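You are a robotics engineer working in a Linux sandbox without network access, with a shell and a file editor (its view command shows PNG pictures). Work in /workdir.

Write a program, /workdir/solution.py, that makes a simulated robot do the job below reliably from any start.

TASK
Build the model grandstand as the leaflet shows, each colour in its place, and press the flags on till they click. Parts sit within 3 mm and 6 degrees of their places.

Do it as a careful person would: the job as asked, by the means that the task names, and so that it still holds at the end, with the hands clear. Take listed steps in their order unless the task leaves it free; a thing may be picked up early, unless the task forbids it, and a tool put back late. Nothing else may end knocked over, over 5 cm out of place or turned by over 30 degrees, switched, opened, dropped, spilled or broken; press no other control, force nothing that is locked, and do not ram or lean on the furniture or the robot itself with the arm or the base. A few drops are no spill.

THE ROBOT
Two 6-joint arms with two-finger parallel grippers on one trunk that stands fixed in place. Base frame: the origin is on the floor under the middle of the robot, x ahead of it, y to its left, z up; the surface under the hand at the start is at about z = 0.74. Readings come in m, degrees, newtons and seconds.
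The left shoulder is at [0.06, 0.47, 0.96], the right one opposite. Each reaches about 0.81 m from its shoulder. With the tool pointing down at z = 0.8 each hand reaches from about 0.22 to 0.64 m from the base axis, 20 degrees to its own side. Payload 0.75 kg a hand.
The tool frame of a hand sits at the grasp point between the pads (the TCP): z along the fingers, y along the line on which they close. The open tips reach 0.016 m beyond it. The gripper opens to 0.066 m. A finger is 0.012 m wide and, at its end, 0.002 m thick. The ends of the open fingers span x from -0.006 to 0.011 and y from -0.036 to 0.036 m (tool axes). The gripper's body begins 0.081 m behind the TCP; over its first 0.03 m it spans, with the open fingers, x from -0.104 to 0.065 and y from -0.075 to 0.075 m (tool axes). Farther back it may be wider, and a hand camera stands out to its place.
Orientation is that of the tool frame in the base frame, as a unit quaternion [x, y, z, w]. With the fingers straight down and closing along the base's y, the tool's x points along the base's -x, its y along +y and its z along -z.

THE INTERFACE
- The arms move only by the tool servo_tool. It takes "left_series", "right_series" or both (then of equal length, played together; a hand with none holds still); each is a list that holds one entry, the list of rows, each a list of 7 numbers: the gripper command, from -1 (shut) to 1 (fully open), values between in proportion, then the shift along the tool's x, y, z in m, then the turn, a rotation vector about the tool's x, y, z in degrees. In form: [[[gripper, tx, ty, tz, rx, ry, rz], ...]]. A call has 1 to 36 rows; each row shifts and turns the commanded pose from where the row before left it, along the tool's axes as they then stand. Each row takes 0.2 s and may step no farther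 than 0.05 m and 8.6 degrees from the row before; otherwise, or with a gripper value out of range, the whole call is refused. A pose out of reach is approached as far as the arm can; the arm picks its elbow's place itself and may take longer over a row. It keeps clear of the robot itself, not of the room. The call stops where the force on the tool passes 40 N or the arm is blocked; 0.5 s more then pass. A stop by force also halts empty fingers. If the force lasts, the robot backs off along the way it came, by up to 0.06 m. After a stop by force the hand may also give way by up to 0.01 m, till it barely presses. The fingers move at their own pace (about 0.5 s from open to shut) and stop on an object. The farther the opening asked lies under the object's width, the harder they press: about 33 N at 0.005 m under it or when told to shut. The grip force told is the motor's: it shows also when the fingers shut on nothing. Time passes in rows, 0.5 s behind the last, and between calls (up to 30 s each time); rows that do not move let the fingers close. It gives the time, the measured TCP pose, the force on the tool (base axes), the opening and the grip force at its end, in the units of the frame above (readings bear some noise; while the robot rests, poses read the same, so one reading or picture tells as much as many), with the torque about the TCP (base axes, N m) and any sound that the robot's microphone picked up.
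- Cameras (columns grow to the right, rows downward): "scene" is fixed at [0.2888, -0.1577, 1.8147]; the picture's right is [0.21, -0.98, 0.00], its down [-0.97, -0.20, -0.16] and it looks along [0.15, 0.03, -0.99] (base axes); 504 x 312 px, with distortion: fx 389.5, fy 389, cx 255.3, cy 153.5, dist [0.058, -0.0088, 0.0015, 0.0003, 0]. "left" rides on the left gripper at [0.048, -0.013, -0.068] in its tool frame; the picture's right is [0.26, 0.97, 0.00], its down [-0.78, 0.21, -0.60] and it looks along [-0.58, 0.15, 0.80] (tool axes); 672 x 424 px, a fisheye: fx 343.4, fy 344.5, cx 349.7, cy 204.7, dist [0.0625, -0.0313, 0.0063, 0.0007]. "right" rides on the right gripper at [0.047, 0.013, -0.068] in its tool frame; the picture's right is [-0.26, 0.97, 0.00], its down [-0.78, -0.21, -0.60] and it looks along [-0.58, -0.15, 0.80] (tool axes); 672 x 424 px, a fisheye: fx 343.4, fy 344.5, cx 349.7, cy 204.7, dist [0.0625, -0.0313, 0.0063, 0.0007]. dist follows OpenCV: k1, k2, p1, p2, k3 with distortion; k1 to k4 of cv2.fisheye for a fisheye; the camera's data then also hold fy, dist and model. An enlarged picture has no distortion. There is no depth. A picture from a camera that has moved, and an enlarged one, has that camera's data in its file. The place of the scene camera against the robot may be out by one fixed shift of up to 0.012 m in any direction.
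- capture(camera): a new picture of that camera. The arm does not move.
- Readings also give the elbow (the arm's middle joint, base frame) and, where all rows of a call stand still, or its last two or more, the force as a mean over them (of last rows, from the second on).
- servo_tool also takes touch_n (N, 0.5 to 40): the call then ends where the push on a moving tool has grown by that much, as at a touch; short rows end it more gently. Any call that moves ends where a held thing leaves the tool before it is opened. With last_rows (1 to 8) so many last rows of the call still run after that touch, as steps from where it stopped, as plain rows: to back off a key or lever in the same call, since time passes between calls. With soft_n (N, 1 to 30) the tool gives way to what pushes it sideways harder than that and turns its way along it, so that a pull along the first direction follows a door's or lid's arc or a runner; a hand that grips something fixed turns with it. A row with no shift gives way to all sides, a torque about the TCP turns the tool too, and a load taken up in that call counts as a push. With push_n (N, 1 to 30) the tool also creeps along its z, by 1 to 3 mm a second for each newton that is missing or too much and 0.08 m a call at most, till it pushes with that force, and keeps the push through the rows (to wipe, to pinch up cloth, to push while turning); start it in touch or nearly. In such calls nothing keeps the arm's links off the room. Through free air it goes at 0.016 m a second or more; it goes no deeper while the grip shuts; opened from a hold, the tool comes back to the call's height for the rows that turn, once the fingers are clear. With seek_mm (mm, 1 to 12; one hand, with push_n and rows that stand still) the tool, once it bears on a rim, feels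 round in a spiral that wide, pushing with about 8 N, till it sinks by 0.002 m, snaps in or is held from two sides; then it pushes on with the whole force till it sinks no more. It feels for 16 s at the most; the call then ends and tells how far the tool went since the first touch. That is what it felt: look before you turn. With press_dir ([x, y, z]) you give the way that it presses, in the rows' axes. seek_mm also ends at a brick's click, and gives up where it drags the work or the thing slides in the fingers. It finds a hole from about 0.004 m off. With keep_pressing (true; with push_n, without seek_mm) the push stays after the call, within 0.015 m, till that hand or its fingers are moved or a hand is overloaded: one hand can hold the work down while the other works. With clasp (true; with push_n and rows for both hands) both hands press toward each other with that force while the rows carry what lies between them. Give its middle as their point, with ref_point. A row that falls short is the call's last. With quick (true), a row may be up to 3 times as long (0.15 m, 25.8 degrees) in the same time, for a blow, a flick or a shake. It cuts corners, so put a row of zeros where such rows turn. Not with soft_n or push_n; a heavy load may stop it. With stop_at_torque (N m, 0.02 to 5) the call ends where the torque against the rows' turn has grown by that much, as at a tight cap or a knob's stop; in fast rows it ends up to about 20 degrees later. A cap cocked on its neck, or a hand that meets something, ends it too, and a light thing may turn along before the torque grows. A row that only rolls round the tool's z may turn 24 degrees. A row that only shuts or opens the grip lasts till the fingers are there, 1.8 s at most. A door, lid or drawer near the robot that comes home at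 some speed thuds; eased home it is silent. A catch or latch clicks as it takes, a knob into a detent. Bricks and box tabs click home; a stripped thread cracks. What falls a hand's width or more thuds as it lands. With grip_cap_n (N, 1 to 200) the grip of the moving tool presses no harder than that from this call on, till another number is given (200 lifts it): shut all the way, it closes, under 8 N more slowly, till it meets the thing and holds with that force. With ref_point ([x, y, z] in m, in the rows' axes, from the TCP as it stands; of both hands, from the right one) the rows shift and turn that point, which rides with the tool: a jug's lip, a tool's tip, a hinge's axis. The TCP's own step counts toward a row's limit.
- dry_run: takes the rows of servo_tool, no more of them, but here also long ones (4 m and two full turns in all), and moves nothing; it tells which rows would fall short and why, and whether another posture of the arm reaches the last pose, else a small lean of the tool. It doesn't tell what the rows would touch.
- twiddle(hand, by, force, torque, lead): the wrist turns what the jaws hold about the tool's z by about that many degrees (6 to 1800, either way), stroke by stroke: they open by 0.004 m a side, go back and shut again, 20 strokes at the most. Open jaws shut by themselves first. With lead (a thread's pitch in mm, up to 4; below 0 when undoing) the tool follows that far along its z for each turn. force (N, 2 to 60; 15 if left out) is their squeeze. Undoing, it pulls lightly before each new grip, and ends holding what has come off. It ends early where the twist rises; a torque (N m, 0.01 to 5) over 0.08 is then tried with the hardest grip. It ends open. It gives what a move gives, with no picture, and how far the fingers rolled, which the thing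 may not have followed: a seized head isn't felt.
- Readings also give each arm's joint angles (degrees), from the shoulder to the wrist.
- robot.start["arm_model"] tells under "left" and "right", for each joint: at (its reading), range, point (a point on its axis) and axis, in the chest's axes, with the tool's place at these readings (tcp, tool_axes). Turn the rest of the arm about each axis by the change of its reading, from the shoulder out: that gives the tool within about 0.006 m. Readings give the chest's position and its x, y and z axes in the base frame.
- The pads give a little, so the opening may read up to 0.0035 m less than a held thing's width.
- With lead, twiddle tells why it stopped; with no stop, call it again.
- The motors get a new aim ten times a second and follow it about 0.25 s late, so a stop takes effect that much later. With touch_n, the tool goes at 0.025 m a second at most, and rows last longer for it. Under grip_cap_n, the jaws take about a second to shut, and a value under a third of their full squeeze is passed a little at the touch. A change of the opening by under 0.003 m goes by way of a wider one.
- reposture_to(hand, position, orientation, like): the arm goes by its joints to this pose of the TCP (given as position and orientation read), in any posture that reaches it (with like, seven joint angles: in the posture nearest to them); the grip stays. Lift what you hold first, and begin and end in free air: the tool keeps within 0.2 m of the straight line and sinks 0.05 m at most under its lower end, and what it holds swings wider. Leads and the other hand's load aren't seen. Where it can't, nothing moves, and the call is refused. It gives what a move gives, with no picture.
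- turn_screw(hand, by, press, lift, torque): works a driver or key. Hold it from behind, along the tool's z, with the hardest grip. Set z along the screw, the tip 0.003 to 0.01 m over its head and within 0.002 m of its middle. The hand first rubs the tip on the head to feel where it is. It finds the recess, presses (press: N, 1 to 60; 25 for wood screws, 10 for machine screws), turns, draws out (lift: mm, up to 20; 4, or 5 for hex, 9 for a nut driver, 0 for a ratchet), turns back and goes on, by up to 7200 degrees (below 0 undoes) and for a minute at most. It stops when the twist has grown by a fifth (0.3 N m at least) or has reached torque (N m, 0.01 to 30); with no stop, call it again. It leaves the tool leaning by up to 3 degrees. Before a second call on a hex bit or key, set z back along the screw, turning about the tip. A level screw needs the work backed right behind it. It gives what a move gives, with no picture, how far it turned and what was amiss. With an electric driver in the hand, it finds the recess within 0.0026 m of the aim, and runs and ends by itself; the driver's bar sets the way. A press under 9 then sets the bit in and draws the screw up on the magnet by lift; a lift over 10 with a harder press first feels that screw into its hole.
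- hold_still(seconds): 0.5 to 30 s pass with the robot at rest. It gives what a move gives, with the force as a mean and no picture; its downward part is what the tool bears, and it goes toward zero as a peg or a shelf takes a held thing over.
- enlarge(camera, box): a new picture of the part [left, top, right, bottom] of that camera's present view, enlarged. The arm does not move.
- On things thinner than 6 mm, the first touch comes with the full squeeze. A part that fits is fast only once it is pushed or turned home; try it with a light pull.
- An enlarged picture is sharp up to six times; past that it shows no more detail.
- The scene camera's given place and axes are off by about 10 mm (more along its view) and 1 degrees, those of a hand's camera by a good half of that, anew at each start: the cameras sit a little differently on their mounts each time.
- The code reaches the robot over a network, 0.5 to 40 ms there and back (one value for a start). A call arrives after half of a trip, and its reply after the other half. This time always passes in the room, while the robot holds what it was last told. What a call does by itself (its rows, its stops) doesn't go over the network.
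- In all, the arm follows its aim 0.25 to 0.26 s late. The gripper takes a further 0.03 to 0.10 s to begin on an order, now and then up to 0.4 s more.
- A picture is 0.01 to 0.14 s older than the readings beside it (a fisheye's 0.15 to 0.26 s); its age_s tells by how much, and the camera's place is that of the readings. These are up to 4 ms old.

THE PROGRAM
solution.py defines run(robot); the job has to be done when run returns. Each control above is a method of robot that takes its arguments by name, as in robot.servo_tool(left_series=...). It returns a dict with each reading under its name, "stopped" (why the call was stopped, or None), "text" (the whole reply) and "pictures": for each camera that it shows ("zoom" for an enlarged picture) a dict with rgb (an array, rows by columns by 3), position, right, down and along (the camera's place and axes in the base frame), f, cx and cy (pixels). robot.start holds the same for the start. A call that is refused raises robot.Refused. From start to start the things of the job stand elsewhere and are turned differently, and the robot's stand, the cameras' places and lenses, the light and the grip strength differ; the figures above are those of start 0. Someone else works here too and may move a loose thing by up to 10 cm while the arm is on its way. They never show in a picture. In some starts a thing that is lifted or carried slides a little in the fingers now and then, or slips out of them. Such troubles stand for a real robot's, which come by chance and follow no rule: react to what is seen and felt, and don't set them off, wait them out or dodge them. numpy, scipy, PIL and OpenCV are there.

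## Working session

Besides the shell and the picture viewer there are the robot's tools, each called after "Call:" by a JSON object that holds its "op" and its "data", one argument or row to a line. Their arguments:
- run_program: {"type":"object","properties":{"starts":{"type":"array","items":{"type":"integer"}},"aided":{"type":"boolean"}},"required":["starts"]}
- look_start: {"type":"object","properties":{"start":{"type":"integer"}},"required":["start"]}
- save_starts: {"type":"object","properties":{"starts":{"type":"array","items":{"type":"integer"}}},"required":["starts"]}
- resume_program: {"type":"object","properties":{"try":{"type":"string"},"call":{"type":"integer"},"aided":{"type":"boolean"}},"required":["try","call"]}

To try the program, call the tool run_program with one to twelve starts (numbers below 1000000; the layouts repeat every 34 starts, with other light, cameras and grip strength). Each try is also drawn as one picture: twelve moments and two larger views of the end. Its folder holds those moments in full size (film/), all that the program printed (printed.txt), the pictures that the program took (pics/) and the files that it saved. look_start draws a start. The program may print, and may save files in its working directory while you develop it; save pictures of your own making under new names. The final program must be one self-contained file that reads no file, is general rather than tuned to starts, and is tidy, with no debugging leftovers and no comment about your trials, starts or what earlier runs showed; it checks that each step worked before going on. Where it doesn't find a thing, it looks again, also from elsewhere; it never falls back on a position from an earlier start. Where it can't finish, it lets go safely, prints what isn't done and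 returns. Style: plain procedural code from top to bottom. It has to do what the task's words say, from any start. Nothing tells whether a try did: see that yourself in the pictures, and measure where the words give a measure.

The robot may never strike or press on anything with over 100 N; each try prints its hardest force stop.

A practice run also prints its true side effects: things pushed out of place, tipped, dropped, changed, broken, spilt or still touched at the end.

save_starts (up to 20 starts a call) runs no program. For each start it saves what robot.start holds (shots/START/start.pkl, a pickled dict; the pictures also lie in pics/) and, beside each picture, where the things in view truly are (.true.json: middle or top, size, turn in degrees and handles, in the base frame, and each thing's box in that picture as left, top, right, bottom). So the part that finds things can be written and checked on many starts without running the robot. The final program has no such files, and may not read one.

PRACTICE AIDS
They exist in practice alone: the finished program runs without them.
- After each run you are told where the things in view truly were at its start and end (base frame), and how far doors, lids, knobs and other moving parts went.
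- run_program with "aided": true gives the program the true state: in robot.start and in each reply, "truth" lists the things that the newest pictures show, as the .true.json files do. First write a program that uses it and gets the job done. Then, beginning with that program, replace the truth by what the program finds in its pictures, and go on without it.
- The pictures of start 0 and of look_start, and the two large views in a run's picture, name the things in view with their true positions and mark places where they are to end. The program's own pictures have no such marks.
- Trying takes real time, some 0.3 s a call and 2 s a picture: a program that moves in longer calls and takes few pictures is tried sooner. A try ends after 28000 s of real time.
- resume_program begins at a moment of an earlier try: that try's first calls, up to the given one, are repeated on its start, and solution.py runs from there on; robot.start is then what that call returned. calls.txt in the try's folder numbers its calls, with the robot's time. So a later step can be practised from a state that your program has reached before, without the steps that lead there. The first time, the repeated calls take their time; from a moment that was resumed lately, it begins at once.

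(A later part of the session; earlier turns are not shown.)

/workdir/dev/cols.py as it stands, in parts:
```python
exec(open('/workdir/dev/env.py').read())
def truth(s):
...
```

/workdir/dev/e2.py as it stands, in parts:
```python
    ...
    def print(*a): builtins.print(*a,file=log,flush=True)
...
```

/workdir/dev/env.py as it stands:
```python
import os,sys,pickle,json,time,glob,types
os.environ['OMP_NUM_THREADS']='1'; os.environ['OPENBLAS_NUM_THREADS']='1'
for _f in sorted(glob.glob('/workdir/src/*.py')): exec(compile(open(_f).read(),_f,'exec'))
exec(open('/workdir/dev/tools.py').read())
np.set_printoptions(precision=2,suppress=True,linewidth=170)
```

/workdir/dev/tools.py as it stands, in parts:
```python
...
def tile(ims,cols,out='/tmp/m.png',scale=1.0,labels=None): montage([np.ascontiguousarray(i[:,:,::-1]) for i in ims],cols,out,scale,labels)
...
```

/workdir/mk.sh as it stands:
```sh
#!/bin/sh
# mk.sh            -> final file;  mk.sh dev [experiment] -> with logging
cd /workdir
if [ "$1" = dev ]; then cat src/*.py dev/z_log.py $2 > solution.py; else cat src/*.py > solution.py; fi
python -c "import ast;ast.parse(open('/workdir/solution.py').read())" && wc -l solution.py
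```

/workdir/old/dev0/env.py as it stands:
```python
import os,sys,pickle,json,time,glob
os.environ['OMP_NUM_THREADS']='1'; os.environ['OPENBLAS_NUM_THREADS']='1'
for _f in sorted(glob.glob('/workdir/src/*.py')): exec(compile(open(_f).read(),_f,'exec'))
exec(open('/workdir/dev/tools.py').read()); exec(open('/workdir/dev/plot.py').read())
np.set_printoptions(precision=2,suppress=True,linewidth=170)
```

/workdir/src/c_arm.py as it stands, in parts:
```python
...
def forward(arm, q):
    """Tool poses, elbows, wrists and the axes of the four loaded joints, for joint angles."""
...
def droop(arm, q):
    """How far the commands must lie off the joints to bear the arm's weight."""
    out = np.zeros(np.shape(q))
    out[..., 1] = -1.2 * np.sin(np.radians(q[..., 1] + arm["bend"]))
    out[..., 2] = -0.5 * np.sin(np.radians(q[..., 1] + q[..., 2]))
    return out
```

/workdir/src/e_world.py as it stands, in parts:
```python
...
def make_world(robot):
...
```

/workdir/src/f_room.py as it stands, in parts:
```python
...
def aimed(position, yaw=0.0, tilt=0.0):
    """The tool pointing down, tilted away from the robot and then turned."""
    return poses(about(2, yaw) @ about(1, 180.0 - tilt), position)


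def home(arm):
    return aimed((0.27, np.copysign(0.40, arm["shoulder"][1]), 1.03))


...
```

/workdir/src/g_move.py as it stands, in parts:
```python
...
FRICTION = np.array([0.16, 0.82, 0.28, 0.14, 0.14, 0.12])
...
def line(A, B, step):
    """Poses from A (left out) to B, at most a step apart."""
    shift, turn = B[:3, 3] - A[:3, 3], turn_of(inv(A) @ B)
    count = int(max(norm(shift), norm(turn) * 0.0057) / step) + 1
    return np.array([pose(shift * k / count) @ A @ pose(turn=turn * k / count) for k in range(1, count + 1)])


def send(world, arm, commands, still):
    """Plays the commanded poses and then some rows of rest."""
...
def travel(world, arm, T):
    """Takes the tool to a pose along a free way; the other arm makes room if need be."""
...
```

```bash
cd /workdir; sed -n '/STEP/,$p' runs/016_start3/log.txt | cut -c1-175 | head -90
```

```text
  59  102.0 STEP left frame
  59  102.0 PLAN left frame right 2.2 pad [-5.   0.  40.5] w 6.0 tilt 15 az 0 goal
  60  109.4    drive l 20 free miss [-0.85 -1.28  0.77] 0.44 F [ 6.8 -2.9  2.9] w 66.0
  61  110.5    fingers r 14.0 -> 14.3
  62  113.7    drive r 11 free miss [ 0.55 -0.97 -1.35] 0.30 F [0.9 1.2 3.9] w 14.3
  63  113.7   fit 63 R kit score 0.85 n 500 strain 0.4 d [ 0.55 -1.01  0.12 -0.07 -0.03 -0.07] sd [0.11 0.1  0.15 0.05 0.12 0.03]
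  63  113.7   fit 63 R left frame score 0.69 n 253 strain 0.1 d [ 0.07  0.05 -0.05  0.15 -0.14 -0.07] sd [0.21 0.28 0.31 0.32 0.23 0.25]
  64  114.8    drive r 2 free miss [ 0.86 -0.9  -0.37] 0.17 F [1.9 0.6 3.4] w 14.3
  65  115.5    drive r 1 free miss [-0.65  0.89 -0.37] 0.08 F [ 8.3  3.8 -5. ] w 14.3
  66  117.2    drive r 5 free miss [-1.41 -0.93 -0.78] 0.25 F [-8.  -3.3  3.3] w 14.3
  67  117.2   fit 67 R kit score 0.82 n 193 strain 0.6 d [ 0.29 -0.43  0.42  0.05  0.11 -0.06] sd [0.14 0.06 0.5  0.16 0.17 0.05]
  67  117.2   fit 67 R left frame score 0.84 n 295 strain 0.8 d [ 0.11 -0.08  0.04 -0.13 -0.04  0.05] sd [0.15 0.13 0.19 0.16 0.16 0.1 ]
  68  118.1    drive r 1 free miss [-0.73  0.14  0.05] 0.25 F [-9.4 -4.7  1. ] w 14.3
  69  118.8    drive r 1 free miss [-0.34  0.04  0.14] 0.22 F [ 3.   2.2 -1. ] w 14.3
  70  119.8    fingers r 0.0 -> 5.3
  71  121.9    drive r 6 CONTACT miss [-0.16  0.66  0.15] 0.26 F [-0.6  1.3 -6.6] w 5.3
  72  121.9   fit 72 R left frame score 0.80 n 219 strain 22.1 d [-0.21 -2.32 -0.34 -0.37 -0.03 -0.59] sd [0.35 0.11 0.42 0.14 0.35 0.13]
  72  121.9 STEP left frame
  72  121.9 PLAN left frame right 0.8 pad [-5.17  1.75 40.92] w 6.0 tilt 15 az 0 goal
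  73  125.8    drive r 14 free miss [0.9  0.15 2.29] 0.28 F [-11.8 -15.5   0.8] w 5.3
  73  125.8    fingers l 66.0 -> 66.0
  74  130.8    drive l 19 free miss [0.04 3.23 0.7 ] 0.41 F [-9.1  3.6  2.6] w 66.0
  75  130.8   fit 75 R kit score 0.90 n 216 strain 0.9 d [-0.17 -1.39 -1.07 -0.13 -0.02  0.09] sd [0.13 0.07 0.18 0.16 0.17 0.07]
  75  130.8   fit 75 R left frame score 0.86 n 229 strain 3.7 d [ 0.15  0.26  0.2   0.62 -0.14  0.66] sd [0.21 0.07 0.25 0.08 0.21 0.08]
  76  130.8   fit 76 L kit score 0.86 n 482 strain 1.3 d [ 2.09  0.41  1.    0.21 -0.25  0.24] sd [0.06 0.2  0.07 0.03 0.05 0.03]
  76  130.8   fit 76 L left frame score 0.86 n 211 strain 1.2 d [-0.09 -0.04 -0.3  -0.06  0.16  0.02] sd [0.05 0.15 0.05 0.15 0.08 0.11]
  76  130.8    off left frame min [ 1.45  1.67 29.31] max [ 1.49  2.17 29.49] tw [ 1.47  1.92 29.4   0.59 -0.09  0.36]
  77  132.7    drive r 4 free miss [ 0.38 -0.94  0.6 ] 0.34 F [ 0.4 -0.9  2.9] w 5.3
  78  133.4    drive r 1 free miss [ 0.17 -0.85 -0.74] 0.11 F [-12.1 -16.3   0.9] w 5.3
  79  134.1    drive r 1 free miss [-1.05  0.03  0.56] 0.17 F [-11.5 -16.4  -0.2] w 5.3
  80  134.9    drive r 1 free miss [1.16 0.21 0.18] 0.30 F [-2.5 -2.6  1.2] w 5.3
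  81  135.6    drive r 1 free miss [1.26 0.79 1.2 ] 0.44 F [ -6.2 -10.7  -0.7] w 5.3
  82  136.3    drive r 1 free miss [-1.04 -0.23 -0.78] 0.23 F [ -8.  -11.8   0.4] w 5.3
  83  137.1    drive r 1 free miss [-0.05  1.14  1.05] 0.19 F [-6.4 -8.6 -1.3] w 5.3
  84  138.2    drive r 2 free miss [ 0.87 -0.08 -0.58] 0.23 F [-11.8 -16.1   0.4] w 5.3
  85  138.9    drive r 1 free miss [-0.52 -1.9  -1.83] 0.51 F [15.6 19.4 -3.3] w 5.3
  86  139.7    drive r 1 free miss [ 0.47 -0.52 -2.39] 0.22 F [ 4.   5.8 -3.8] w 5.3
  87  140.4    drive r 1 free miss [ 0.08 -1.04 -1.61] 0.09 F [ -8.9 -11.2  -1.1] w 5.3
  88  141.1    drive r 1 free miss [0.86 0.12 4.1 ] 0.28 F [-11.1 -15.3   1.2] w 5.3
  89  141.9    drive r 1 free miss [0.38 0.01 0.2 ] 0.24 F [3.3 5.4 2.4] w 5.3
  90  142.7    drive r 1 free miss [1.57 0.09 1.87] 0.29 F [1.  2.3 2.3] w 5.3
  91  142.7   fit 91 R kit score 0.92 n 184 strain 1.7 d [ 1.63  0.27  0.01  0.08 -0.24  0.11] sd [0.14 0.09 0.19 0.16 0.15 0.07]
  91  142.7   fit 91 R left frame score 0.79 n 234 strain 6.9 d [ 0.07  0.08 -0.   -0.09  0.01 -0.05] sd [0.08 0.06 0.11 0.07 0.08 0.07]
  92  142.7   fit 92 L kit score 0.84 n 500 strain 0.3 d [-0.17  0.15 -0.19  0.    0.   -0.01] sd [0.06 0.2  0.07 0.02 0.05 0.02]
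  92  142.7   fit 92 L left frame score 0.74 n 294 strain 19.3 d [ 0.65  0.08  0.03 -0.09  0.14  0.  ] sd [0.07 0.17 0.07 0.15 0.08 0.1 ]
  92  142.7    off left frame min [ 0.79 -0.35 11.74] max [ 0.82  0.06 11.92] tw [ 0.8  -0.14 11.83 -0.29  0.11 -0.31]
  93  143.9    drive r 1 free miss [-0.49 -0.05 -1.55] 0.11 F [14.9 20.4 -3.1] w 5.3
  94  144.7    drive r 1 free miss [-0.28 -0.37  1.44] 0.10 F [-5.3 -7.9 -2.7] w 5.3
  95  145.4    drive r 1 free miss [1.22 1.79 1.29] 0.78 F [5.  6.  0.7] w 5.3
  96  146.1    drive r 1 free miss [ 0.14 -0.02  0.92] 0.15 F [0.3 1.2 2.1] w 5.3
  97  147.1    drive r 1 free miss [-0.25 -0.22  0.01] 0.10 F [-5.3 -7.1  1.3] w 5.3
  98  147.8    drive r 1 free miss [0.36 0.16 0.72] 0.21 F [-12.1 -15.9   1.5] w 5.3
  99  148.9    drive r 1 free miss [-1.22 -1.05 -2.55] 0.46 F [13.1 17.7 -3.5] w 5.3
 100  148.9   fit 100 R kit score 0.92 n 200 strain 28.5 d [-2.67 -1.27 -3.53 -0.1   0.44 -0.03] sd [0.14 0.07 0.15 0.13 0.07 0.07]
 100  148.9   fit 100 R kit score 0.93 n 200 strain 0.9 d [-2.64 -1.24 -3.5  -0.19  0.5  -0.03] sd [0.15 0.08 0.17 0.15 0.07 0.08]
 100  148.9   fit 100 R left frame score 0.47 n 234 strain 3.4 d [-0.01  0.06  0.01 -0.05 -0.   -0.02] sd [0.07 0.06 0.09 0.07 0.07 0.06]
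 100  148.9   fit 100 R left frame score 0.84 n 237 strain 0.0 d [-0.29  0.34  0.27  0.15 -0.1   0.04] sd [0.26 0.07 0.31 0.09 0.26 0.09]
 101  148.9   fit 101 L kit score 0.79 n 500 strain 0.5 d [-0.12  0.05 -0.03  0.01 -0.03  0.02] sd [0.06 0.19 0.06 0.02 0.04 0.02]
 101  148.9   fit 101 L left frame score 0.19 n 277 strain 1.0 d [ 0.28 -0.01  0.23  0.02 -0.24 -0.01] sd [0.14 0.22 0.12 0.16 0.14 0.13]
 101  148.9   fit 101 L left frame score 0.72 n 277 strain 1.1 d [-1.87  1.08 -3.57  2.71  0.4   0.14] sd [0.08 0.32 0.08 0.6  0.12 0.52]
 101  148.9    off left frame min [-0.96  1.12  7.75] max [-0.94  1.3   8.06] tw [-0.95  1.21  7.9   2.64 -0.02  0.13]
 102  150.9    drive r 4 free miss [ 0.1  -0.77  1.87] 0.35 F [-10.4 -14.2   1.3] w 5.3
 103  151.6    drive r 1 free miss [0.25 0.41 0.63] 0.15 F [ -9.9 -14.4   0.3] w 5.3
 104  152.6    drive r 1 free miss [-0.57 -0.4  -2.71] 0.36 F [11.4 17.2 -2.2] w 5.3
 105  153.3    drive r 1 free miss [0.47 0.62 1.83] 0.11 F [-2.8 -4.2 -3.3] w 5.3
 106  154.0    drive r 1 free miss [ 0.05  0.1  -0.22] 0.10 F [12.6 17.2 -3.5] w 5.3
 107  154.0   fit 107 R kit score 0.91 n 178 strain 6.1 d [ 1.12  0.2   2.07 -0.06 -0.07  0.06] sd [0.13 0.1  0.19 0.17 0.14 0.07]
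 107  154.0   fit 107 R left frame score 0.48 n 233 strain 10.8 d [ 0.04  0.33  0.09 -1.17 -0.17  1.09] sd [0.1  0.12 0.13 0.15 0.1  0.13]
 107  154.0   fit 107 R left frame score 0.85 n 230 strain 1.0 d [ 1.75 -1.5   3.61 -3.01 -0.33 -0.2 ] sd [0.25 0.07 0.29 0.09 0.25 0.08]
 108  154.0   fit 108 L kit score 0.85 n 500 strain 0.1 d [ 0.05  0.07  0.06  0.   -0.01  0.01] sd [0.06 0.19 0.06 0.02 0.04 0.02]
 108  154.0   fit 108 L left frame score 0.85 n 310 strain 10.5 d [-0.28 -0.08 -0.93 -0.16  0.2   0.02] sd [0.05 0.15 0.06 0.15 0.07 0.11]
 108  154.0    off left frame min [ 0.57 -1.77 10.34] max [ 0.59 -1.45 10.87] tw [ 0.58 -1.61 10.6  -3.12 -0.15 -0.23]
 109  155.9    drive r 4 free miss [-0.87 -1.26 -1.8 ] 0.17 F [14.8 20.3 -4. ] w 5.3
 110  156.7    drive r 1 free miss [-0.57 -0.88 -0.3 ] 0.06 F [ -9.3 -11.9   0.2] w 5.3
 111  157.4    drive r 1 free miss [0.61 0.58 1.39] 0.29 F [-12.6 -16.8   0.4] w 5.3
 112  158.1    drive r 1 free miss [-0.3  -0.13  0.02] 0.25 F [-4.8 -4.9  2. ] w 5.3
 113  159.0    drive r 1 free miss [0.99 1.21 4.5 ] 0.34 F [0.5 0.  0.7] w 5.3
 114  159.8    drive r 1 free miss [1.07 1.49 4.8 ] 0.36 F [ 5.6  7.5 -0.9] w 5.3
 115  160.7    drive r 1 free miss [-0.64 -0.25 -2.92] 0.33 F [ 4.8  5.7 -3.9] w 5.3
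 116  160.7   fit 116 R kit score 0.92 n 189 strain 0.3 d [ 0.12 -0.46  0.24  0.01 -0.    0.01] sd [0.15 0.07 0.15 0.13 0.08 0.07]
 116  160.7   fit 116 R left frame score 0.79 n 235 strain 1.1 d [ 0.05 -0.01  0.   -0.    0.02 -0.  ] sd [0.08 0.05 0.11 0.06 0.08 0.06]
 117  160.7   fit 117 L kit score 0.86 n 500 strain 0.3 d [ 0.14  0.04 -0.03  0.02  0.01 -0.  ] sd [0.06 0.19 0.06 0.02 0.04 0.02]
 117  160.7   fit 117 L left frame score 0.79 n 255 strain 8.4 d [ 0.27 -0.15  0.31  0.14 -0.06  0.03] sd [0.05 0.15 0.06 0.13 0.07 0.1 ]
 117  160.7    off left frame min [-0.6  -0.11  7.07] max [-0.57  0.35  7.12] tw [-0.59  0.12  7.09  0.04  0.03  0.34]
 118  162.1    drive r 2 CONTACT miss [-0.07  0.08 -0.37] 0.15 F [ -9.  -12.7   1.2] w 5.3
 119  162.1   fit 119 R kit score 0.93 n 173 strain 0.3 d [ 0.4   0.24  0.05  0.01 -0.    0.01] sd [0.14 0.1  0.19 0.16 0.07 0.07]
 119  162.1   fit 119 R left frame score 0.83 n 213 strain 0.9 d [ 0.24  0.02  0.48 -0.   -0.16 -0.06] sd [0.22 0.2  0.25 0.24 0.22 0.15]
 120  162.1   fit 120 L kit score 0.86 n 500 strain 0.4 d [-0.04  0.06 -0.07 -0.   -0.    0.  ] sd [0.05 0.15 0.05 0.02 0.04 0.02]
 120  162.1   fit 120 L left frame score 0.85 n 249 strain 0.7 d [-0.   -0.08 -0.17 -0.07  0.08 -0.01] sd [0.05 0.2  0.06 0.25 0.07 0.16]
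 120  162.1    off left frame min [-0.26 -0.39  3.85] max [-0.25 -0.24  3.95] tw [-0.26 -0.31  3.9  -0.23 -0.06 -0.11]
```

```bash
cd /workdir; cat dev/x_move.py; head -c 1500 runs/016_start3/calls.txt | tail -c 700; ls runs/016_start3; python - <<'EOF'
import pickle
o,m,f,s=pickle.load(open('/workdir/runs/016_start3/data.pkl','rb'))
print(m[-5][-1])
EOF
```

```text
import pickle,time
BAND=np.array([0.16,0.82,0.28,0.14,0.14,0.12])
LOG=[]; PICS={}
def note(arm,reply):
    n=arm['name']; arm['reading']=tool_reading(reply,n); arm['width']=reply[n+'_width']; arm['reply']=reply
def send(arm,commands,still=1,**options):
    rows=[]
    for T in commands:
        D=inv(arm['cmd'])@T; rows.append([float(arm['grip']),*map(float,D[:3,3]),*map(float,turn_of(D))]); arm['cmd']=T
    rows+=[[float(arm['grip']),0,0,0,0,0,0]]*still
    while rows:
        reply=arm['robot'].servo_tool(**{arm['name']+'_series':[rows[:36]]},**options); rows=rows[36:]; note(arm,reply)
        if reply['stopped']: print('STOP',reply['stopped']); arm['cmd']=arm['reading']; break
    return reply
def line(A,B,step=0.035,turn=7):
    w=turn_of(inv(A)@B); n=int(max(1,np.ceil(norm(B[:3,3]-A[:3,3])/step),np.ceil(norm(w)/turn)))
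    return [pose((B[:3,3]-A[:3,3])*(i+1)/n)@A@pose(turn=w*(i+1)/n) for i in range(n)]
def tool(arm): return true_tool(arm,arm['reading'])
def go(arm,T,step=0.035,still=1,tag='',**o):
    q0=joints_for(arm,arm['reading'])[0]; q=reading_for(arm,T); e=q-q0
    way=np.where(np.abs(e)>[0.03,0.05,0.05,0.08,0.08,0.1],np.sign(e),0)
    c=q+arm['droop']+BAND*way
    send(arm,line(arm['cmd'],forward(arm,c)[0],step),still,**o)
    q1=joints_for(arm,arm['reading'])[0]
    if not arm['reply']['stopped'] and np.abs(q1-q).max()<1.5: arm['droop']=arm['droop']+np.where(way!=0,0.6*(q-q1),0)
    err=(tool(arm)[:3,3]-T[:3,3])*1000
    LOG.append(dict(tag=tag,arm=arm['name'],q0=q0,q=q,c=c,q1=q1,err=err,F=arm['reply'][arm['name']+'_ft_force'],t=arm['reply']['t']))
    return err
def settle(arm,T,tol=0.5,n=6,tag='s'):
    for i in range(n):
        e=go(arm,T,still=0,tag=tag+str(i))
        if norm(e[:2])<tol and abs(e[2])<2*tol: break
    return e
def grip(arm,mm,**o):
    arm['grip']=float(np.clip(mm/33-1,-1,1)); send(arm,[],1,**o); return arm['width']*1000
def look(arm,name=None,box=None):
    pic=arm['robot'].capture(camera=arm['name'])['pictures'][arm['name']] if box is None else arm['robot'].enlarge(camera=arm['name'],box=box)['pictures']['zoom']
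    pic['reading']=camera_reading(pic)@inv(arm['mount']); pic['width']=arm['width']; pic['arm']=arm['name']
    if box is None: arm['pic']=pic
    if name: PICS[name]=dict(pic,camera=true_camera(arm,pic['reading']),tool=true_tool(arm,pic['reading']))
    return pic
def zoom(arm,P,half_mm,name):
    C=true_camera(arm,arm['reading']); p=moved(inv(C),P); u,v=to_pixels(arm['pic'],p); h=max(30,min(200,half_mm*MM/norm(p)*343))
    u=np.clip(u,h,672-h); v=np.clip(v,h,424-h)
    return look(arm,name,[int(u-h),int(v-h),int(u+h),int(v+h)])
def blockers(arm): return [(fingers(round(arm['width']*1000)),inv(true_mount(arm)),1*MM)]
def measure(arm,pic,model,pred,noise,bl,extra=spread(1,0.3)):
    T,H=linearised(arm,pred); views=[(pic,np.eye(4),bl)]
    r=fit(views,model,T,H@arm['cov']@H.T+extra)
    if r['score']>0.5:
        r2=refine(views,model,r['pose'],spread(20,5),reaches=(2,2)); learn(arm,pred,r2['pose'],r2['cov']+noise)
    return r['score']
def aim(yaw=0,tilt=0): return pose(turn=(0,0,yaw))@pose(turn=(0,180-tilt,0))
PLATE=plate_model()
def sight(arm,B,name=None):
    pic=look(arm,name); return measure(arm,pic,PLATE,lambda e:inv(true_camera(arm,pic['reading'],e))@B,spread(0.3,0.1),blockers(arm))
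def setup(robot):
    A={n:make_arm(robot.start,n) for n in ('left','right')}
    for a in A.values(): a['robot']=robot; note(a,robot.start); a['cmd']=a['reading']; a['droop']=np.array([0,-0.5,0,0.3*a['side']*0,-0.1,0])
    return A
def calibrate(arm,B):
    s=arm['side']; out=[]
    for k,(d,yaw,tilt) in enumerate([((-0.03,-0.08*s,0.2),0,15),((-0.03,-0.07*s,0.13),30*s,15),((0,-0.08*s,0.14),90*s,20),((-0.06,-0.1*s,0.12),-30*s,5),((-0.08,-0.05*s,0.1),20*s,40)]):
        T=pose(B[:3,3]+d)@aim(yaw,tilt)
        while joints_for(arm,T)[1]<8: T=pose(0.01*unit(arm['shoulder']-T[:3,3])*(1,1,0))@T
        go(arm,T,still=3)
        if k==0:
            pic=look(arm); out.append(measure(arm,pic,finger_tips(arm['width']*1000),lambda e:inv(true_mount(arm,e)),spread((0.7,0.2,0.7),0.2),[]))
        out.append(sight(arm,B,'cal_%s%d'%(arm['name'],k)))
    print(arm['name'],np.round(out,2))
def finish(): pickle.dump((LOG,{k:{a:b for a,b in p.items() if a not in('smooth','edge maps','tint maps')} for k,p in PICS.items()}),open('data.pkl','wb'))
3 70.5 s enlarge
44 73.5 s servo_tool
45 73.6 s capture
46 77.1 s servo_tool
47 77.2 s capture
48 83.9 s servo_tool
49 84.0 s capture
50 84.5 s enlarge
51 89.7 s servo_tool
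52 89.7 s capture
53 95.1 s servo_tool
54 95.1 s capture
55 95.9 s enlarge
56 96.5 s enlarge
57 102.0 s servo_tool
58 102.0 s capture
59 102.4 s enlarge
60 109.4 s servo_tool
61 110.5 s servo_tool
62 113.7 s servo_tool
63 113.7 s capture
64 114.8 s servo_tool
65 115.5 s servo_tool
66 117.2 s servo_tool
67 117.2 s enlarge
68 118.1 s servo_tool
69 118.8 s servo_tool
70 119.8 s servo_tool
71 121.9 s servo_tool
72 122.0 s capture
73 125.8 s servo_tool
74 130.8 s servo_tool
75 130.8 s enlarge
76 131.0 s enlarge
77 132.7 s servcalls.txt
data.pkl
film
film.png
log.txt
pics
printed.txt
solution.py
t: 160.7
left_position: [0.485, 0.1345, 0.8332]
left_orientation: [0.566, 0.688, -0.399, 0.218]
left_ft_force: [-2.0, 1.4, 2.4]
left_ft_torque: [0.04, -0.02, -0.01]
left_width: 0.066
left_gripper_force: 0.1
left_joint angles: [21.2, 44.0, 0.0, 83.8, 64.9, 61.6, -96.1]
left_elbow: [0.2942, 0.3789, 1.134]
right_position: [0.4598, 0.0014, 0.8127]
right_orientation: [0.991, 0.035, 0.128, 0.017]
right_ft_force: [4.8, 5.7, -3.9]
right_ft_torque: [0.17, -0.1, 0.04]
right_width: 0.0053
right_gripper_force: 23.5
right_joint angles: [53.8, 62.2, 0.0, 35.7, -13.2, 74.7, -127.6]
right_elbow: [0.2328, -0.233, 1.0471]
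right joints allow a turn about the tool's z of: [300.0, -40.0]
chest position: [-0.0, 0.0, 0.96]
chest axes: [[1.0, 0.0, 0.0], [0.0, 1.0, 0.0], [0.0, 0.0, 1.0]]
```

```bash
cd /workdir; cat > dev/x3.py <<'EOF'
def experiment(robot):
    world=make_world(robot); world['kit']['known']=False
    arm=world['arms'][1]; L=[]
    travel(world,world['arms'][0],home(world['arms'][0]))
    for pi,T in enumerate((aimed((0.46,0.0,0.93),0,15),aimed((0.45,-0.33,0.93),30,10))):
        travel(world,arm,T)
        q0=arm['joints'].copy(); c0=q0+droop(arm,q0); at=np.zeros(6)
        def go(u,rows=1,still=0,tag=''):
            nonlocal at
            new=u*FRICTION
            r=send(world,arm,[forward(arm,c0+at+(new-at)*(k+1)/rows)[0] for k in range(rows)],still); at=new
            L.append(dict(p=pi,u=u,rows=rows,still=still,c=c0+new,q=arm['joints'].copy(),q0=q0,qr=r['right_joint angles'],pos=r['right_position'],ori=r['right_orientation'],F=r['right_ft_force'],t=r['t'],tag=tag))
        go(-3,4,1)
        for u in np.r_[np.arange(-2.5,-1.4,0.5),np.arange(-1.25,0.6,0.125)]: go(u,tag='up')
        go(0.5,1,5,'hold'); go(3,4,1)
        for u in np.r_[np.arange(2.5,1.4,-0.5),np.arange(1.25,-0.6,-0.125)]: go(u,tag='down')
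        for rows in (1,2,4):
            for u in (1.25,-1.25,1.25,-1.25,1.5,-1.5,1.5,-1.5): go(u,rows,0,'flip')
    pickle.dump(L,open('L.pkl','wb'))
EOF
./mk.sh dev dev/x3.py
```

```text
1911 solution.py
```

Call:
{"op": "run_program", "data": {
  "starts": [1,3,2,6]
}}

```text
start 1: the program ran to its end; ended at 125 s after 129 calls; force stops 0; side effects: none; picture: runs/017_start1/film.png
truly, at the start (base frame, m): stepped frame middle [0.495, -0.255, 0.78], turned -90.0 degrees; stepped frame middle [0.495, -0.307, 0.78], turned -90.0 degrees; stepped frame middle [0.495, -0.359, 0.78], turned -90.0 degrees; seat row middle [0.316, 0.205, 0.755], turned -90.0 degrees; spectator figure middle [0.451, -0.591, 0.754], turned 69.0 degrees; seat row middle [0.262, 0.205, 0.755], turned -90.0 degrees; spectator figure middle [0.282, -0.032, 0.76], turned 131.0 degrees; seat row middle [0.37, 0.205, 0.755], turned -90.0 degrees; spectator figure middle [0.288, 0.001, 0.76], turned 94.0 degrees; wall panel middle [0.4, -0.365, 0.796], turned -90.0 degrees; advert board middle [0.338, -0.43, 0.762], turned -90.0 degrees; advert board middle [0.338, -0.295, 0.762], turned -90.0 degrees; roof post middle [0.465, -0.42, 0.806], turned -90.0 degrees; roof post middle [0.465, -0.472, 0.806], turned -90.0 degrees; roof post middle [0.52, -0.42, 0.806], turned -90.0 degrees; roof post middle [0.52, -0.472, 0.806], turned -90.0 degrees
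truly, at the end (base frame, m): stepped frame middle [0.495, -0.255, 0.78], turned -90.0 degrees; stepped frame middle [0.495, -0.307, 0.78], turned -90.0 degrees; stepped frame middle [0.495, -0.359, 0.78], turned -90.0 degrees; seat row middle [0.316, 0.205, 0.755], turned -90.0 degrees; spectator figure middle [0.451, -0.591, 0.754], turned 69.0 degrees; seat row middle [0.262, 0.205, 0.755], turned -90.0 degrees; spectator figure middle [0.282, -0.032, 0.76], turned 131.0 degrees; seat row middle [0.37, 0.205, 0.755], turned -90.0 degrees; spectator figure middle [0.288, 0.001, 0.76], turned 94.0 degrees; wall panel middle [0.4, -0.365, 0.796], turned -90.0 degrees; advert board middle [0.338, -0.43, 0.762], turned -90.0 degrees; advert board middle [0.338, -0.295, 0.762], turned -90.0 degrees; roof post middle [0.465, -0.42, 0.806], turned -90.0 degrees; roof post middle [0.465, -0.472, 0.806], turned -90.0 degrees; roof post middle [0.52, -0.42, 0.806], turned -90.0 degrees; roof post middle [0.52, -0.472, 0.806], turned -90.0 degrees

start 3: the program ran to its end; ended at 127 s after 129 calls; force stops 0; side effects: none; picture: runs/017_start3/film.png
truly, at the start (base frame, m): stepped frame middle [0.545, -0.255, 0.78], turned -90.0 degrees; stepped frame middle [0.545, -0.307, 0.78], turned -90.0 degrees; stepped frame middle [0.545, -0.359, 0.78], turned -90.0 degrees; seat row middle [0.35, 0.23, 0.755], turned 85.0 degrees; spectator figure middle [0.476, -0.562, 0.754], turned 177.0 degrees; seat row middle [0.268, 0.252, 0.753], turned 89.0 degrees; spectator figure middle [0.352, -0.225, 0.76], turned 158.0 degrees; seat row middle [0.42, 0.205, 0.755], turned -90.0 degrees; spectator figure middle [0.284, -0.407, 0.76], turned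 -29.0 degrees; wall panel middle [0.45, -0.365, 0.796], turned -90.0 degrees; advert board middle [0.388, -0.43, 0.762], turned -90.0 degrees; advert board middle [0.388, -0.295, 0.762], turned -90.0 degrees; roof post middle [0.515, -0.42, 0.806], turned -90.0 degrees; roof post middle [0.515, -0.472, 0.806], turned -90.0 degrees; roof post middle [0.57, -0.42, 0.806], turned -90.0 degrees; roof post middle [0.57, -0.472, 0.806], turned -90.0 degrees
truly, at the end (base frame, m): stepped frame middle [0.545, -0.255, 0.78], turned -90.0 degrees; stepped frame middle [0.545, -0.307, 0.78], turned -90.0 degrees; stepped frame middle [0.545, -0.359, 0.78], turned -90.0 degrees; seat row middle [0.35, 0.23, 0.755], turned 85.0 degrees; spectator figure middle [0.476, -0.562, 0.754], turned 177.0 degrees; seat row middle [0.268, 0.252, 0.753], turned 89.0 degrees; spectator figure middle [0.352, -0.225, 0.76], turned 158.0 degrees; seat row middle [0.42, 0.205, 0.755], turned -90.0 degrees; spectator figure middle [0.284, -0.407, 0.76], turned -29.0 degrees; wall panel middle [0.45, -0.365, 0.796], turned -90.0 degrees; advert board middle [0.388, -0.43, 0.762], turned -90.0 degrees; advert board middle [0.388, -0.295, 0.762], turned -90.0 degrees; roof post middle [0.515, -0.42, 0.806], turned -90.0 degrees; roof post middle [0.515, -0.472, 0.806], turned -90.0 degrees; roof post middle [0.57, -0.42, 0.806], turned -90.0 degrees; roof post middle [0.57, -0.472, 0.806], turned -90.0 degrees

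start 2: the program ran to its end; ended at 128 s after 129 calls; force stops 0; side effects: none; picture: runs/017_start2/film.png
truly, at the start (base frame, m): stepped frame middle [0.545, -0.205, 0.78], turned -90.0 degrees; stepped frame middle [0.545, -0.257, 0.78], turned -90.0 degrees; stepped frame middle [0.545, -0.309, 0.78], turned -90.0 degrees; seat row middle [0.366, 0.255, 0.755], turned -90.0 degrees; spectator figure middle [0.379, -0.115, 0.76], turned 93.0 degrees; seat row middle [0.3, 0.153, 0.755], turned 105.0 degrees; spectator figure middle [0.377, -0.001, 0.76], turned -168.0 degrees; seat row middle [0.42, 0.255, 0.755], turned -90.0 degrees; spectator figure middle [0.655, -0.26, 0.754], turned -15.0 degrees; wall panel middle [0.45, -0.315, 0.796], turned -90.0 degrees; advert board middle [0.388, -0.38, 0.762], turned -90.0 degrees; advert board middle [0.388, -0.245, 0.762], turned -90.0 degrees; roof post middle [0.515, -0.37, 0.806], turned -90.0 degrees; roof post middle [0.515, -0.422, 0.806], turned -90.0 degrees; roof post middle [0.57, -0.37, 0.806], turned -90.0 degrees; roof post middle [0.57, -0.422, 0.806], turned -90.0 degrees
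truly, at the end (base frame, m): stepped frame middle [0.545, -0.205, 0.78], turned -90.0 degrees; stepped frame middle [0.545, -0.257, 0.78], turned -90.0 degrees; stepped frame middle [0.545, -0.309, 0.78], turned -90.0 degrees; seat row middle [0.366, 0.255, 0.755], turned -90.0 degrees; spectator figure middle [0.379, -0.115, 0.76], turned 93.0 degrees; seat row middle [0.3, 0.153, 0.755], turned 105.0 degrees; spectator figure middle [0.377, -0.001, 0.76], turned -168.0 degrees; seat row middle [0.42, 0.255, 0.755], turned -90.0 degrees; spectator figure middle [0.655, -0.26, 0.754], turned -15.0 degrees; wall panel middle [0.45, -0.315, 0.796], turned -90.0 degrees; advert board middle [0.388, -0.38, 0.762], turned -90.0 degrees; advert board middle [0.388, -0.245, 0.762], turned -90.0 degrees; roof post middle [0.515, -0.37, 0.806], turned -90.0 degrees; roof post middle [0.515, -0.422, 0.806], turned -90.0 degrees; roof post middle [0.57, -0.37, 0.806], turned -90.0 degrees; roof post middle [0.57, -0.422, 0.806], turned -90.0 degrees

start 6: the program ran to its end; ended at 124 s after 129 calls; force stops 0; side effects: none; picture: runs/017_start6/film.png
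truly, at the start (base frame, m): stepped frame middle [0.595, -0.305, 0.78], turned -90.0 degrees; stepped frame middle [0.595, -0.357, 0.78], turned -90.0 degrees; stepped frame middle [0.595, -0.409, 0.78], turned -90.0 degrees; seat row middle [0.416, 0.155, 0.755], turned -90.0 degrees; spectator figure middle [0.345, -0.291, 0.76], turned -132.0 degrees; seat row middle [0.362, 0.155, 0.755], turned -90.0 degrees; spectator figure middle [0.501, -0.648, 0.754], turned 38.0 degrees; seat row middle [0.469, 0.198, 0.755], turned 88.0 degrees; spectator figure middle [0.405, -0.224, 0.76], turned -103.0 degrees; wall panel middle [0.5, -0.415, 0.796], turned -90.0 degrees; advert board middle [0.438, -0.48, 0.762], turned -90.0 degrees; advert board middle [0.438, -0.345, 0.762], turned -90.0 degrees; roof post middle [0.565, -0.47, 0.806], turned -90.0 degrees; roof post middle [0.565, -0.522, 0.806], turned -90.0 degrees; roof post middle [0.62, -0.47, 0.806], turned -90.0 degrees; roof post middle [0.62, -0.522, 0.806], turned -90.0 degrees
truly, at the end (base frame, m): stepped frame middle [0.595, -0.305, 0.78], turned -90.0 degrees; stepped frame middle [0.595, -0.357, 0.78], turned -90.0 degrees; stepped frame middle [0.595, -0.409, 0.78], turned -90.0 degrees; seat row middle [0.416, 0.155, 0.755], turned -90.0 degrees; spectator figure middle [0.345, -0.291, 0.76], turned -132.0 degrees; seat row middle [0.362, 0.155, 0.755], turned -90.0 degrees; spectator figure middle [0.501, -0.648, 0.754], turned 38.0 degrees; seat row middle [0.469, 0.198, 0.755], turned 88.0 degrees; spectator figure middle [0.405, -0.224, 0.76], turned -103.0 degrees; wall panel middle [0.5, -0.415, 0.796], turned -90.0 degrees; advert board middle [0.438, -0.48, 0.762], turned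 -90.0 degrees; advert board middle [0.438, -0.345, 0.762], turned -90.0 degrees; roof post middle [0.565, -0.47, 0.806], turned -90.0 degrees; roof post middle [0.565, -0.522, 0.806], turned -90.0 degrees; roof post middle [0.62, -0.47, 0.806], turned -90.0 degrees; roof post middle [0.62, -0.522, 0.806], turned -90.0 degrees
```

```bash
cd /workdir; cat > /tmp/p.py <<'EOF'
exec(open('/workdir/dev/env.py').read())
ims=[]
cols={'up':(255,0,0),'down':(0,0,255),'flip':(0,160,0),'hold':(0,0,0),'':(120,120,120)}
for s in (1,3,2,6):
    L=pickle.load(open('runs/017_start%d/L.pkl'%s,'rb'))
    if s==1: print(L[5]['pos'],L[5]['ori'],L[5]['qr'],L[5]['q'])
    for p in (0,1):
        for j in range(6):
            im=np.full((150,240,3),255,np.uint8)
            for k in range(-3,4):
                cv2.line(im,(120+k*38,0),(120+k*38,150),(225,225,225)); cv2.line(im,(0,75-k*30),(240,75-k*30),(225,225,225))
            prev=None
            for l in L:
                if l['p']!=p: continue
                pt=(int(120+38*l['u']),int(75-30*(l['q'][j]-l['q0'][j])/FRICTION[j]))
                if prev and l['tag'] in('up','down'): cv2.line(im,prev,pt,cols[l['tag']])
                cv2.circle(im,pt,2 if l['tag']=='flip' else 1,cols[l['tag']],-1); prev=pt
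            cv2.putText(im,'s%d p%d j%d'%(s,p,j),(2,12),0,0.4,(0,0,0)); ims.append(im)
tile(ims,6)
L=pickle.load(open('runs/017_start3/L.pkl','rb'))
for l in L[:64]: print(l['tag'],'%.2f'%l['u'],l['rows'],l['q']-l['q0'],np.array(l['F']))
EOF
python /tmp/p.py
```

```text
[0.461, -0.003, 0.9502] [0.003, 0.99, 0.012, 0.144] [53.3, 57.4, 0.0, 19.1, -12.3, 92.4, 52.0] [ 53.36  57.09  19.73 -12.42  92.    52.05]
 -3.00 4 [-0.25 -2.32  0.1  -0.47 -0.79 -0.01] [ 8.2 10.5  0.1]
up -2.50 1 [-0.23 -2.86  1.23 -0.54 -1.27  0.11] [ 0.5  2.  -2.7]
up -2.00 1 [-0.26 -2.61  0.95 -0.33 -0.96  0.08] [-4.  -6.5 -2.8]
up -1.50 1 [-0.25 -3.03  2.6  -0.37 -1.92  0.2 ] [5.1 6.  1.7]
up -1.25 1 [-0.21 -3.39  3.34 -0.45 -2.19  0.41] [-2.2 -2.6 -1. ]
up -1.12 1 [-0.26 -2.92  1.85 -0.32 -1.36  0.3 ] [-5.3 -6.7 -0.9]
up -1.00 1 [-0.24 -2.92  3.03 -0.33 -2.1   0.4 ] [4.2 5.8 1.9]
up -0.88 1 [-0.27 -2.97  3.13 -0.12 -1.86  0.38] [-1.1 -2.5 -0.7]
up -0.75 1 [-0.27 -2.8   2.76 -0.1  -1.51  0.33] [-5.8 -7.8 -2.4]
up -0.62 1 [-0.27 -3.18  4.6  -0.15 -2.68  0.6 ] [7.3 9.4 2.3]
up -0.50 1 [-0.26 -3.12  4.91 -0.01 -2.83  0.45] [5.7 7.7 0.2]
up -0.38 1 [-0.23 -3.    3.98 -0.11 -2.09  0.41] [-6.9 -9.4 -1.8]
up -0.25 1 [-0.26 -3.29  4.61  0.02 -2.59  0.61] [4.5 5.  2.3]
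up -0.12 1 [-0.24 -3.01  5.43  0.03 -2.94  0.78] [-4.1 -7.8 -1.6]
up 0.00 1 [-0.15 -3.14  6.06  0.05 -3.27  0.84] [ 8.8 11.4  1.4]
up 0.12 1 [-0.12 -3.02  4.58  0.01 -2.25  0.5 ] [1.9 2.5 1.9]
up 0.25 1 [-0.11 -3.21  6.06  0.07 -3.23  0.52] [5.9 8.2 2.1]
up 0.38 1 [-0.1  -0.94  0.68  0.1  -0.06  0.36] [-1.9 -3.3  0.9]
up 0.50 1 [-0.14 -1.2   2.99  0.15 -1.54  0.34] [6.5 7.8 1.4]
hold 0.50 1 [-0.11 -1.03  3.27  0.22 -1.5   0.3 ] [8.1 9.8 0.6]
 3.00 4 [ 0.4   2.15 -0.33  0.43  1.1   0.54] [ -7.9 -10.7  -1.1]
down 2.50 1 [ 0.41  1.09  1.46  0.48 -0.06  0.39] [2.5 2.8 0.1]
down 2.00 1 [0.41 1.36 1.09 0.34 0.21 0.34] [-2.7 -4.3 -2.9]
down 1.50 1 [ 0.42  0.79  2.65  0.26 -0.81  0.54] [ 9.5 11.9 -0.9]
down 1.25 1 [ 0.39  0.6   2.64  0.29 -1.05  0.41] [ 9.8 12.9 -1.4]
down 1.12 1 [ 0.29  0.05  3.64  0.3  -1.49  0.51] [10.5 15.4 -1.2]
down 1.00 1 [ 0.24  0.16  3.11  0.29 -1.26  0.28] [ 7.4 10.4 -2.7]
down 0.88 1 [ 0.29 -0.31  1.91  0.18 -0.64  0.43] [-4.6 -4.8 -1.1]
down 0.75 1 [ 0.29 -0.2   1.61  0.18 -0.46  0.39] [-3.3 -4.3 -1.9]
down 0.62 1 [ 0.3  -0.22  1.27  0.15 -0.27  0.34] [-3.  -5.4 -1.6]
down 0.50 1 [ 0.28  0.27  1.52  0.18 -0.43  0.18] [ 6.9 10.1 -2.3]
down 0.38 1 [ 0.27 -0.11  2.24  0.05 -1.17  0.27] [11.  14.1 -1.1]
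down 0.25 1 [ 0.25 -1.02  3.9   0.06 -1.91  0.29] [11.5 15.7 -0.3]
down 0.12 1 [ 0.24 -0.64 -0.47  0.13  0.54 -0.02] [-4.5 -7.6 -0.2]
down 0.00 1 [ 0.24 -0.08 -1.79  0.11  1.28 -0.18] [-4.9 -6.2 -0.1]
down -0.12 1 [ 0.23 -0.7   1.99 -0.02 -0.82  0.22] [ 8.6 12.9 -0.3]
down -0.25 1 [ 0.26 -0.56  1.82 -0.11 -0.88  0.12] [ 9.2 12.8 -0.9]
down -0.38 1 [ 0.28 -0.7   2.05 -0.2  -1.02  0.16] [-0.4  0.1 -4.4]
down -0.50 1 [ 0.23 -0.67 -1.   -0.12  0.47 -0.02] [-3.9 -5.3 -0.6]
flip 1.25 1 [ 0.19 -1.06  5.04  0.05 -2.01  0.46] [10.8 14.7 -0.2]
flip -1.25 1 [ 0.2  -0.91 -0.19 -0.25  0.08  0.04] [-0.7 -0.4 -2.5]
flip 1.25 1 [ 0.11 -0.83  2.55 -0.05 -0.83  0.36] [2.7 4.5 1.1]
flip -1.25 1 [ 0.08 -2.93  4.42 -0.12 -2.4   0.47] [ 9.4 14.8  0.9]
flip 1.50 1 [ 0.09 -1.74  4.04 -0.04 -1.4   0.46] [ -7.3 -10.8  -2.2]
flip -1.50 1 [ 0.03 -0.4  -1.72 -0.23  1.03 -0.45] [ 2.2  4.4 -3.3]
flip 1.50 1 [ 0.16 -0.86  4.73  0.29 -1.85  0.55] [10.4 14.3  1.3]
flip -1.50 1 [ 0.14 -1.92  2.8  -0.08 -1.29  0.47] [ 1.5  3.3 -3.7]
flip 1.25 2 [ 0.21 -2.32  4.92 -0.06 -2.23  0.81] [-4.5 -6.8  0.6]
flip -1.25 2 [ 0.05 -3.12  5.08 -0.13 -3.03  0.55] [ 0.9  2.4 -4. ]
flip 1.25 2 [ 0.13 -2.59  5.64  0.07 -2.65  0.49] [ -7.  -10.3  -1.6]
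flip -1.25 2 [ 0.1  -2.08  2.92 -0.12 -1.76  0.35] [ 8.5 11.2 -1.2]
flip 1.50 2 [ 0.07 -1.33  3.55 -0.08 -1.1   0.29] [ -7.5 -10.9  -2.1]
flip -1.50 2 [ 0.13 -2.09  2.84 -0.39 -1.73  0.34] [ 1.3  2.6 -4.7]
flip 1.50 2 [ 0.25 -0.11  0.35 -0.2   0.41  0.2 ] [0.6 1.1 3.5]
flip -1.50 2 [ 0.06 -0.6  -1.58 -0.18  0.64  0.09] [ 0.6  0.3 -2. ]
flip 1.25 4 [ 0.17  0.29 -0.19  0.07  0.75  0.23] [-5.5 -8.9 -1.2]
flip -1.25 4 [ 0.18  0.35 -3.08 -0.3   1.5  -0.31] [-0.1  0.  -1.9]
flip 1.25 4 [ 0.16  0.05  0.1  -0.13  0.42  0.35] [-5.4 -8.8  0. ]
flip -1.25 4 [ 0.17 -0.03 -1.58 -0.11  0.38 -0.17] [ 4.5  6.6 -2.4]
flip 1.50 4 [ 0.28  1.05 -1.31  0.08  1.28  0.14] [-3.1 -5.8  1.1]
flip -1.50 4 [ 0.04 -0.17 -2.18 -0.11  1.11 -0.22] [ 0.8  0.9 -2.6]
flip 1.50 4 [0.32 1.66 0.53 0.05 0.1  0.31] [ 6.7  7.2 -3.5]
flip -1.50 4 [ 0.29 -0.53 -3.53 -0.32  1.88 -0.15] [-1.5 -2.8  1.5]
 -3.00 4 [-0.09 -2.09 -0.29 -0.16 -0.25 -0.15] [ 0.9  1.1 -4.7]
```

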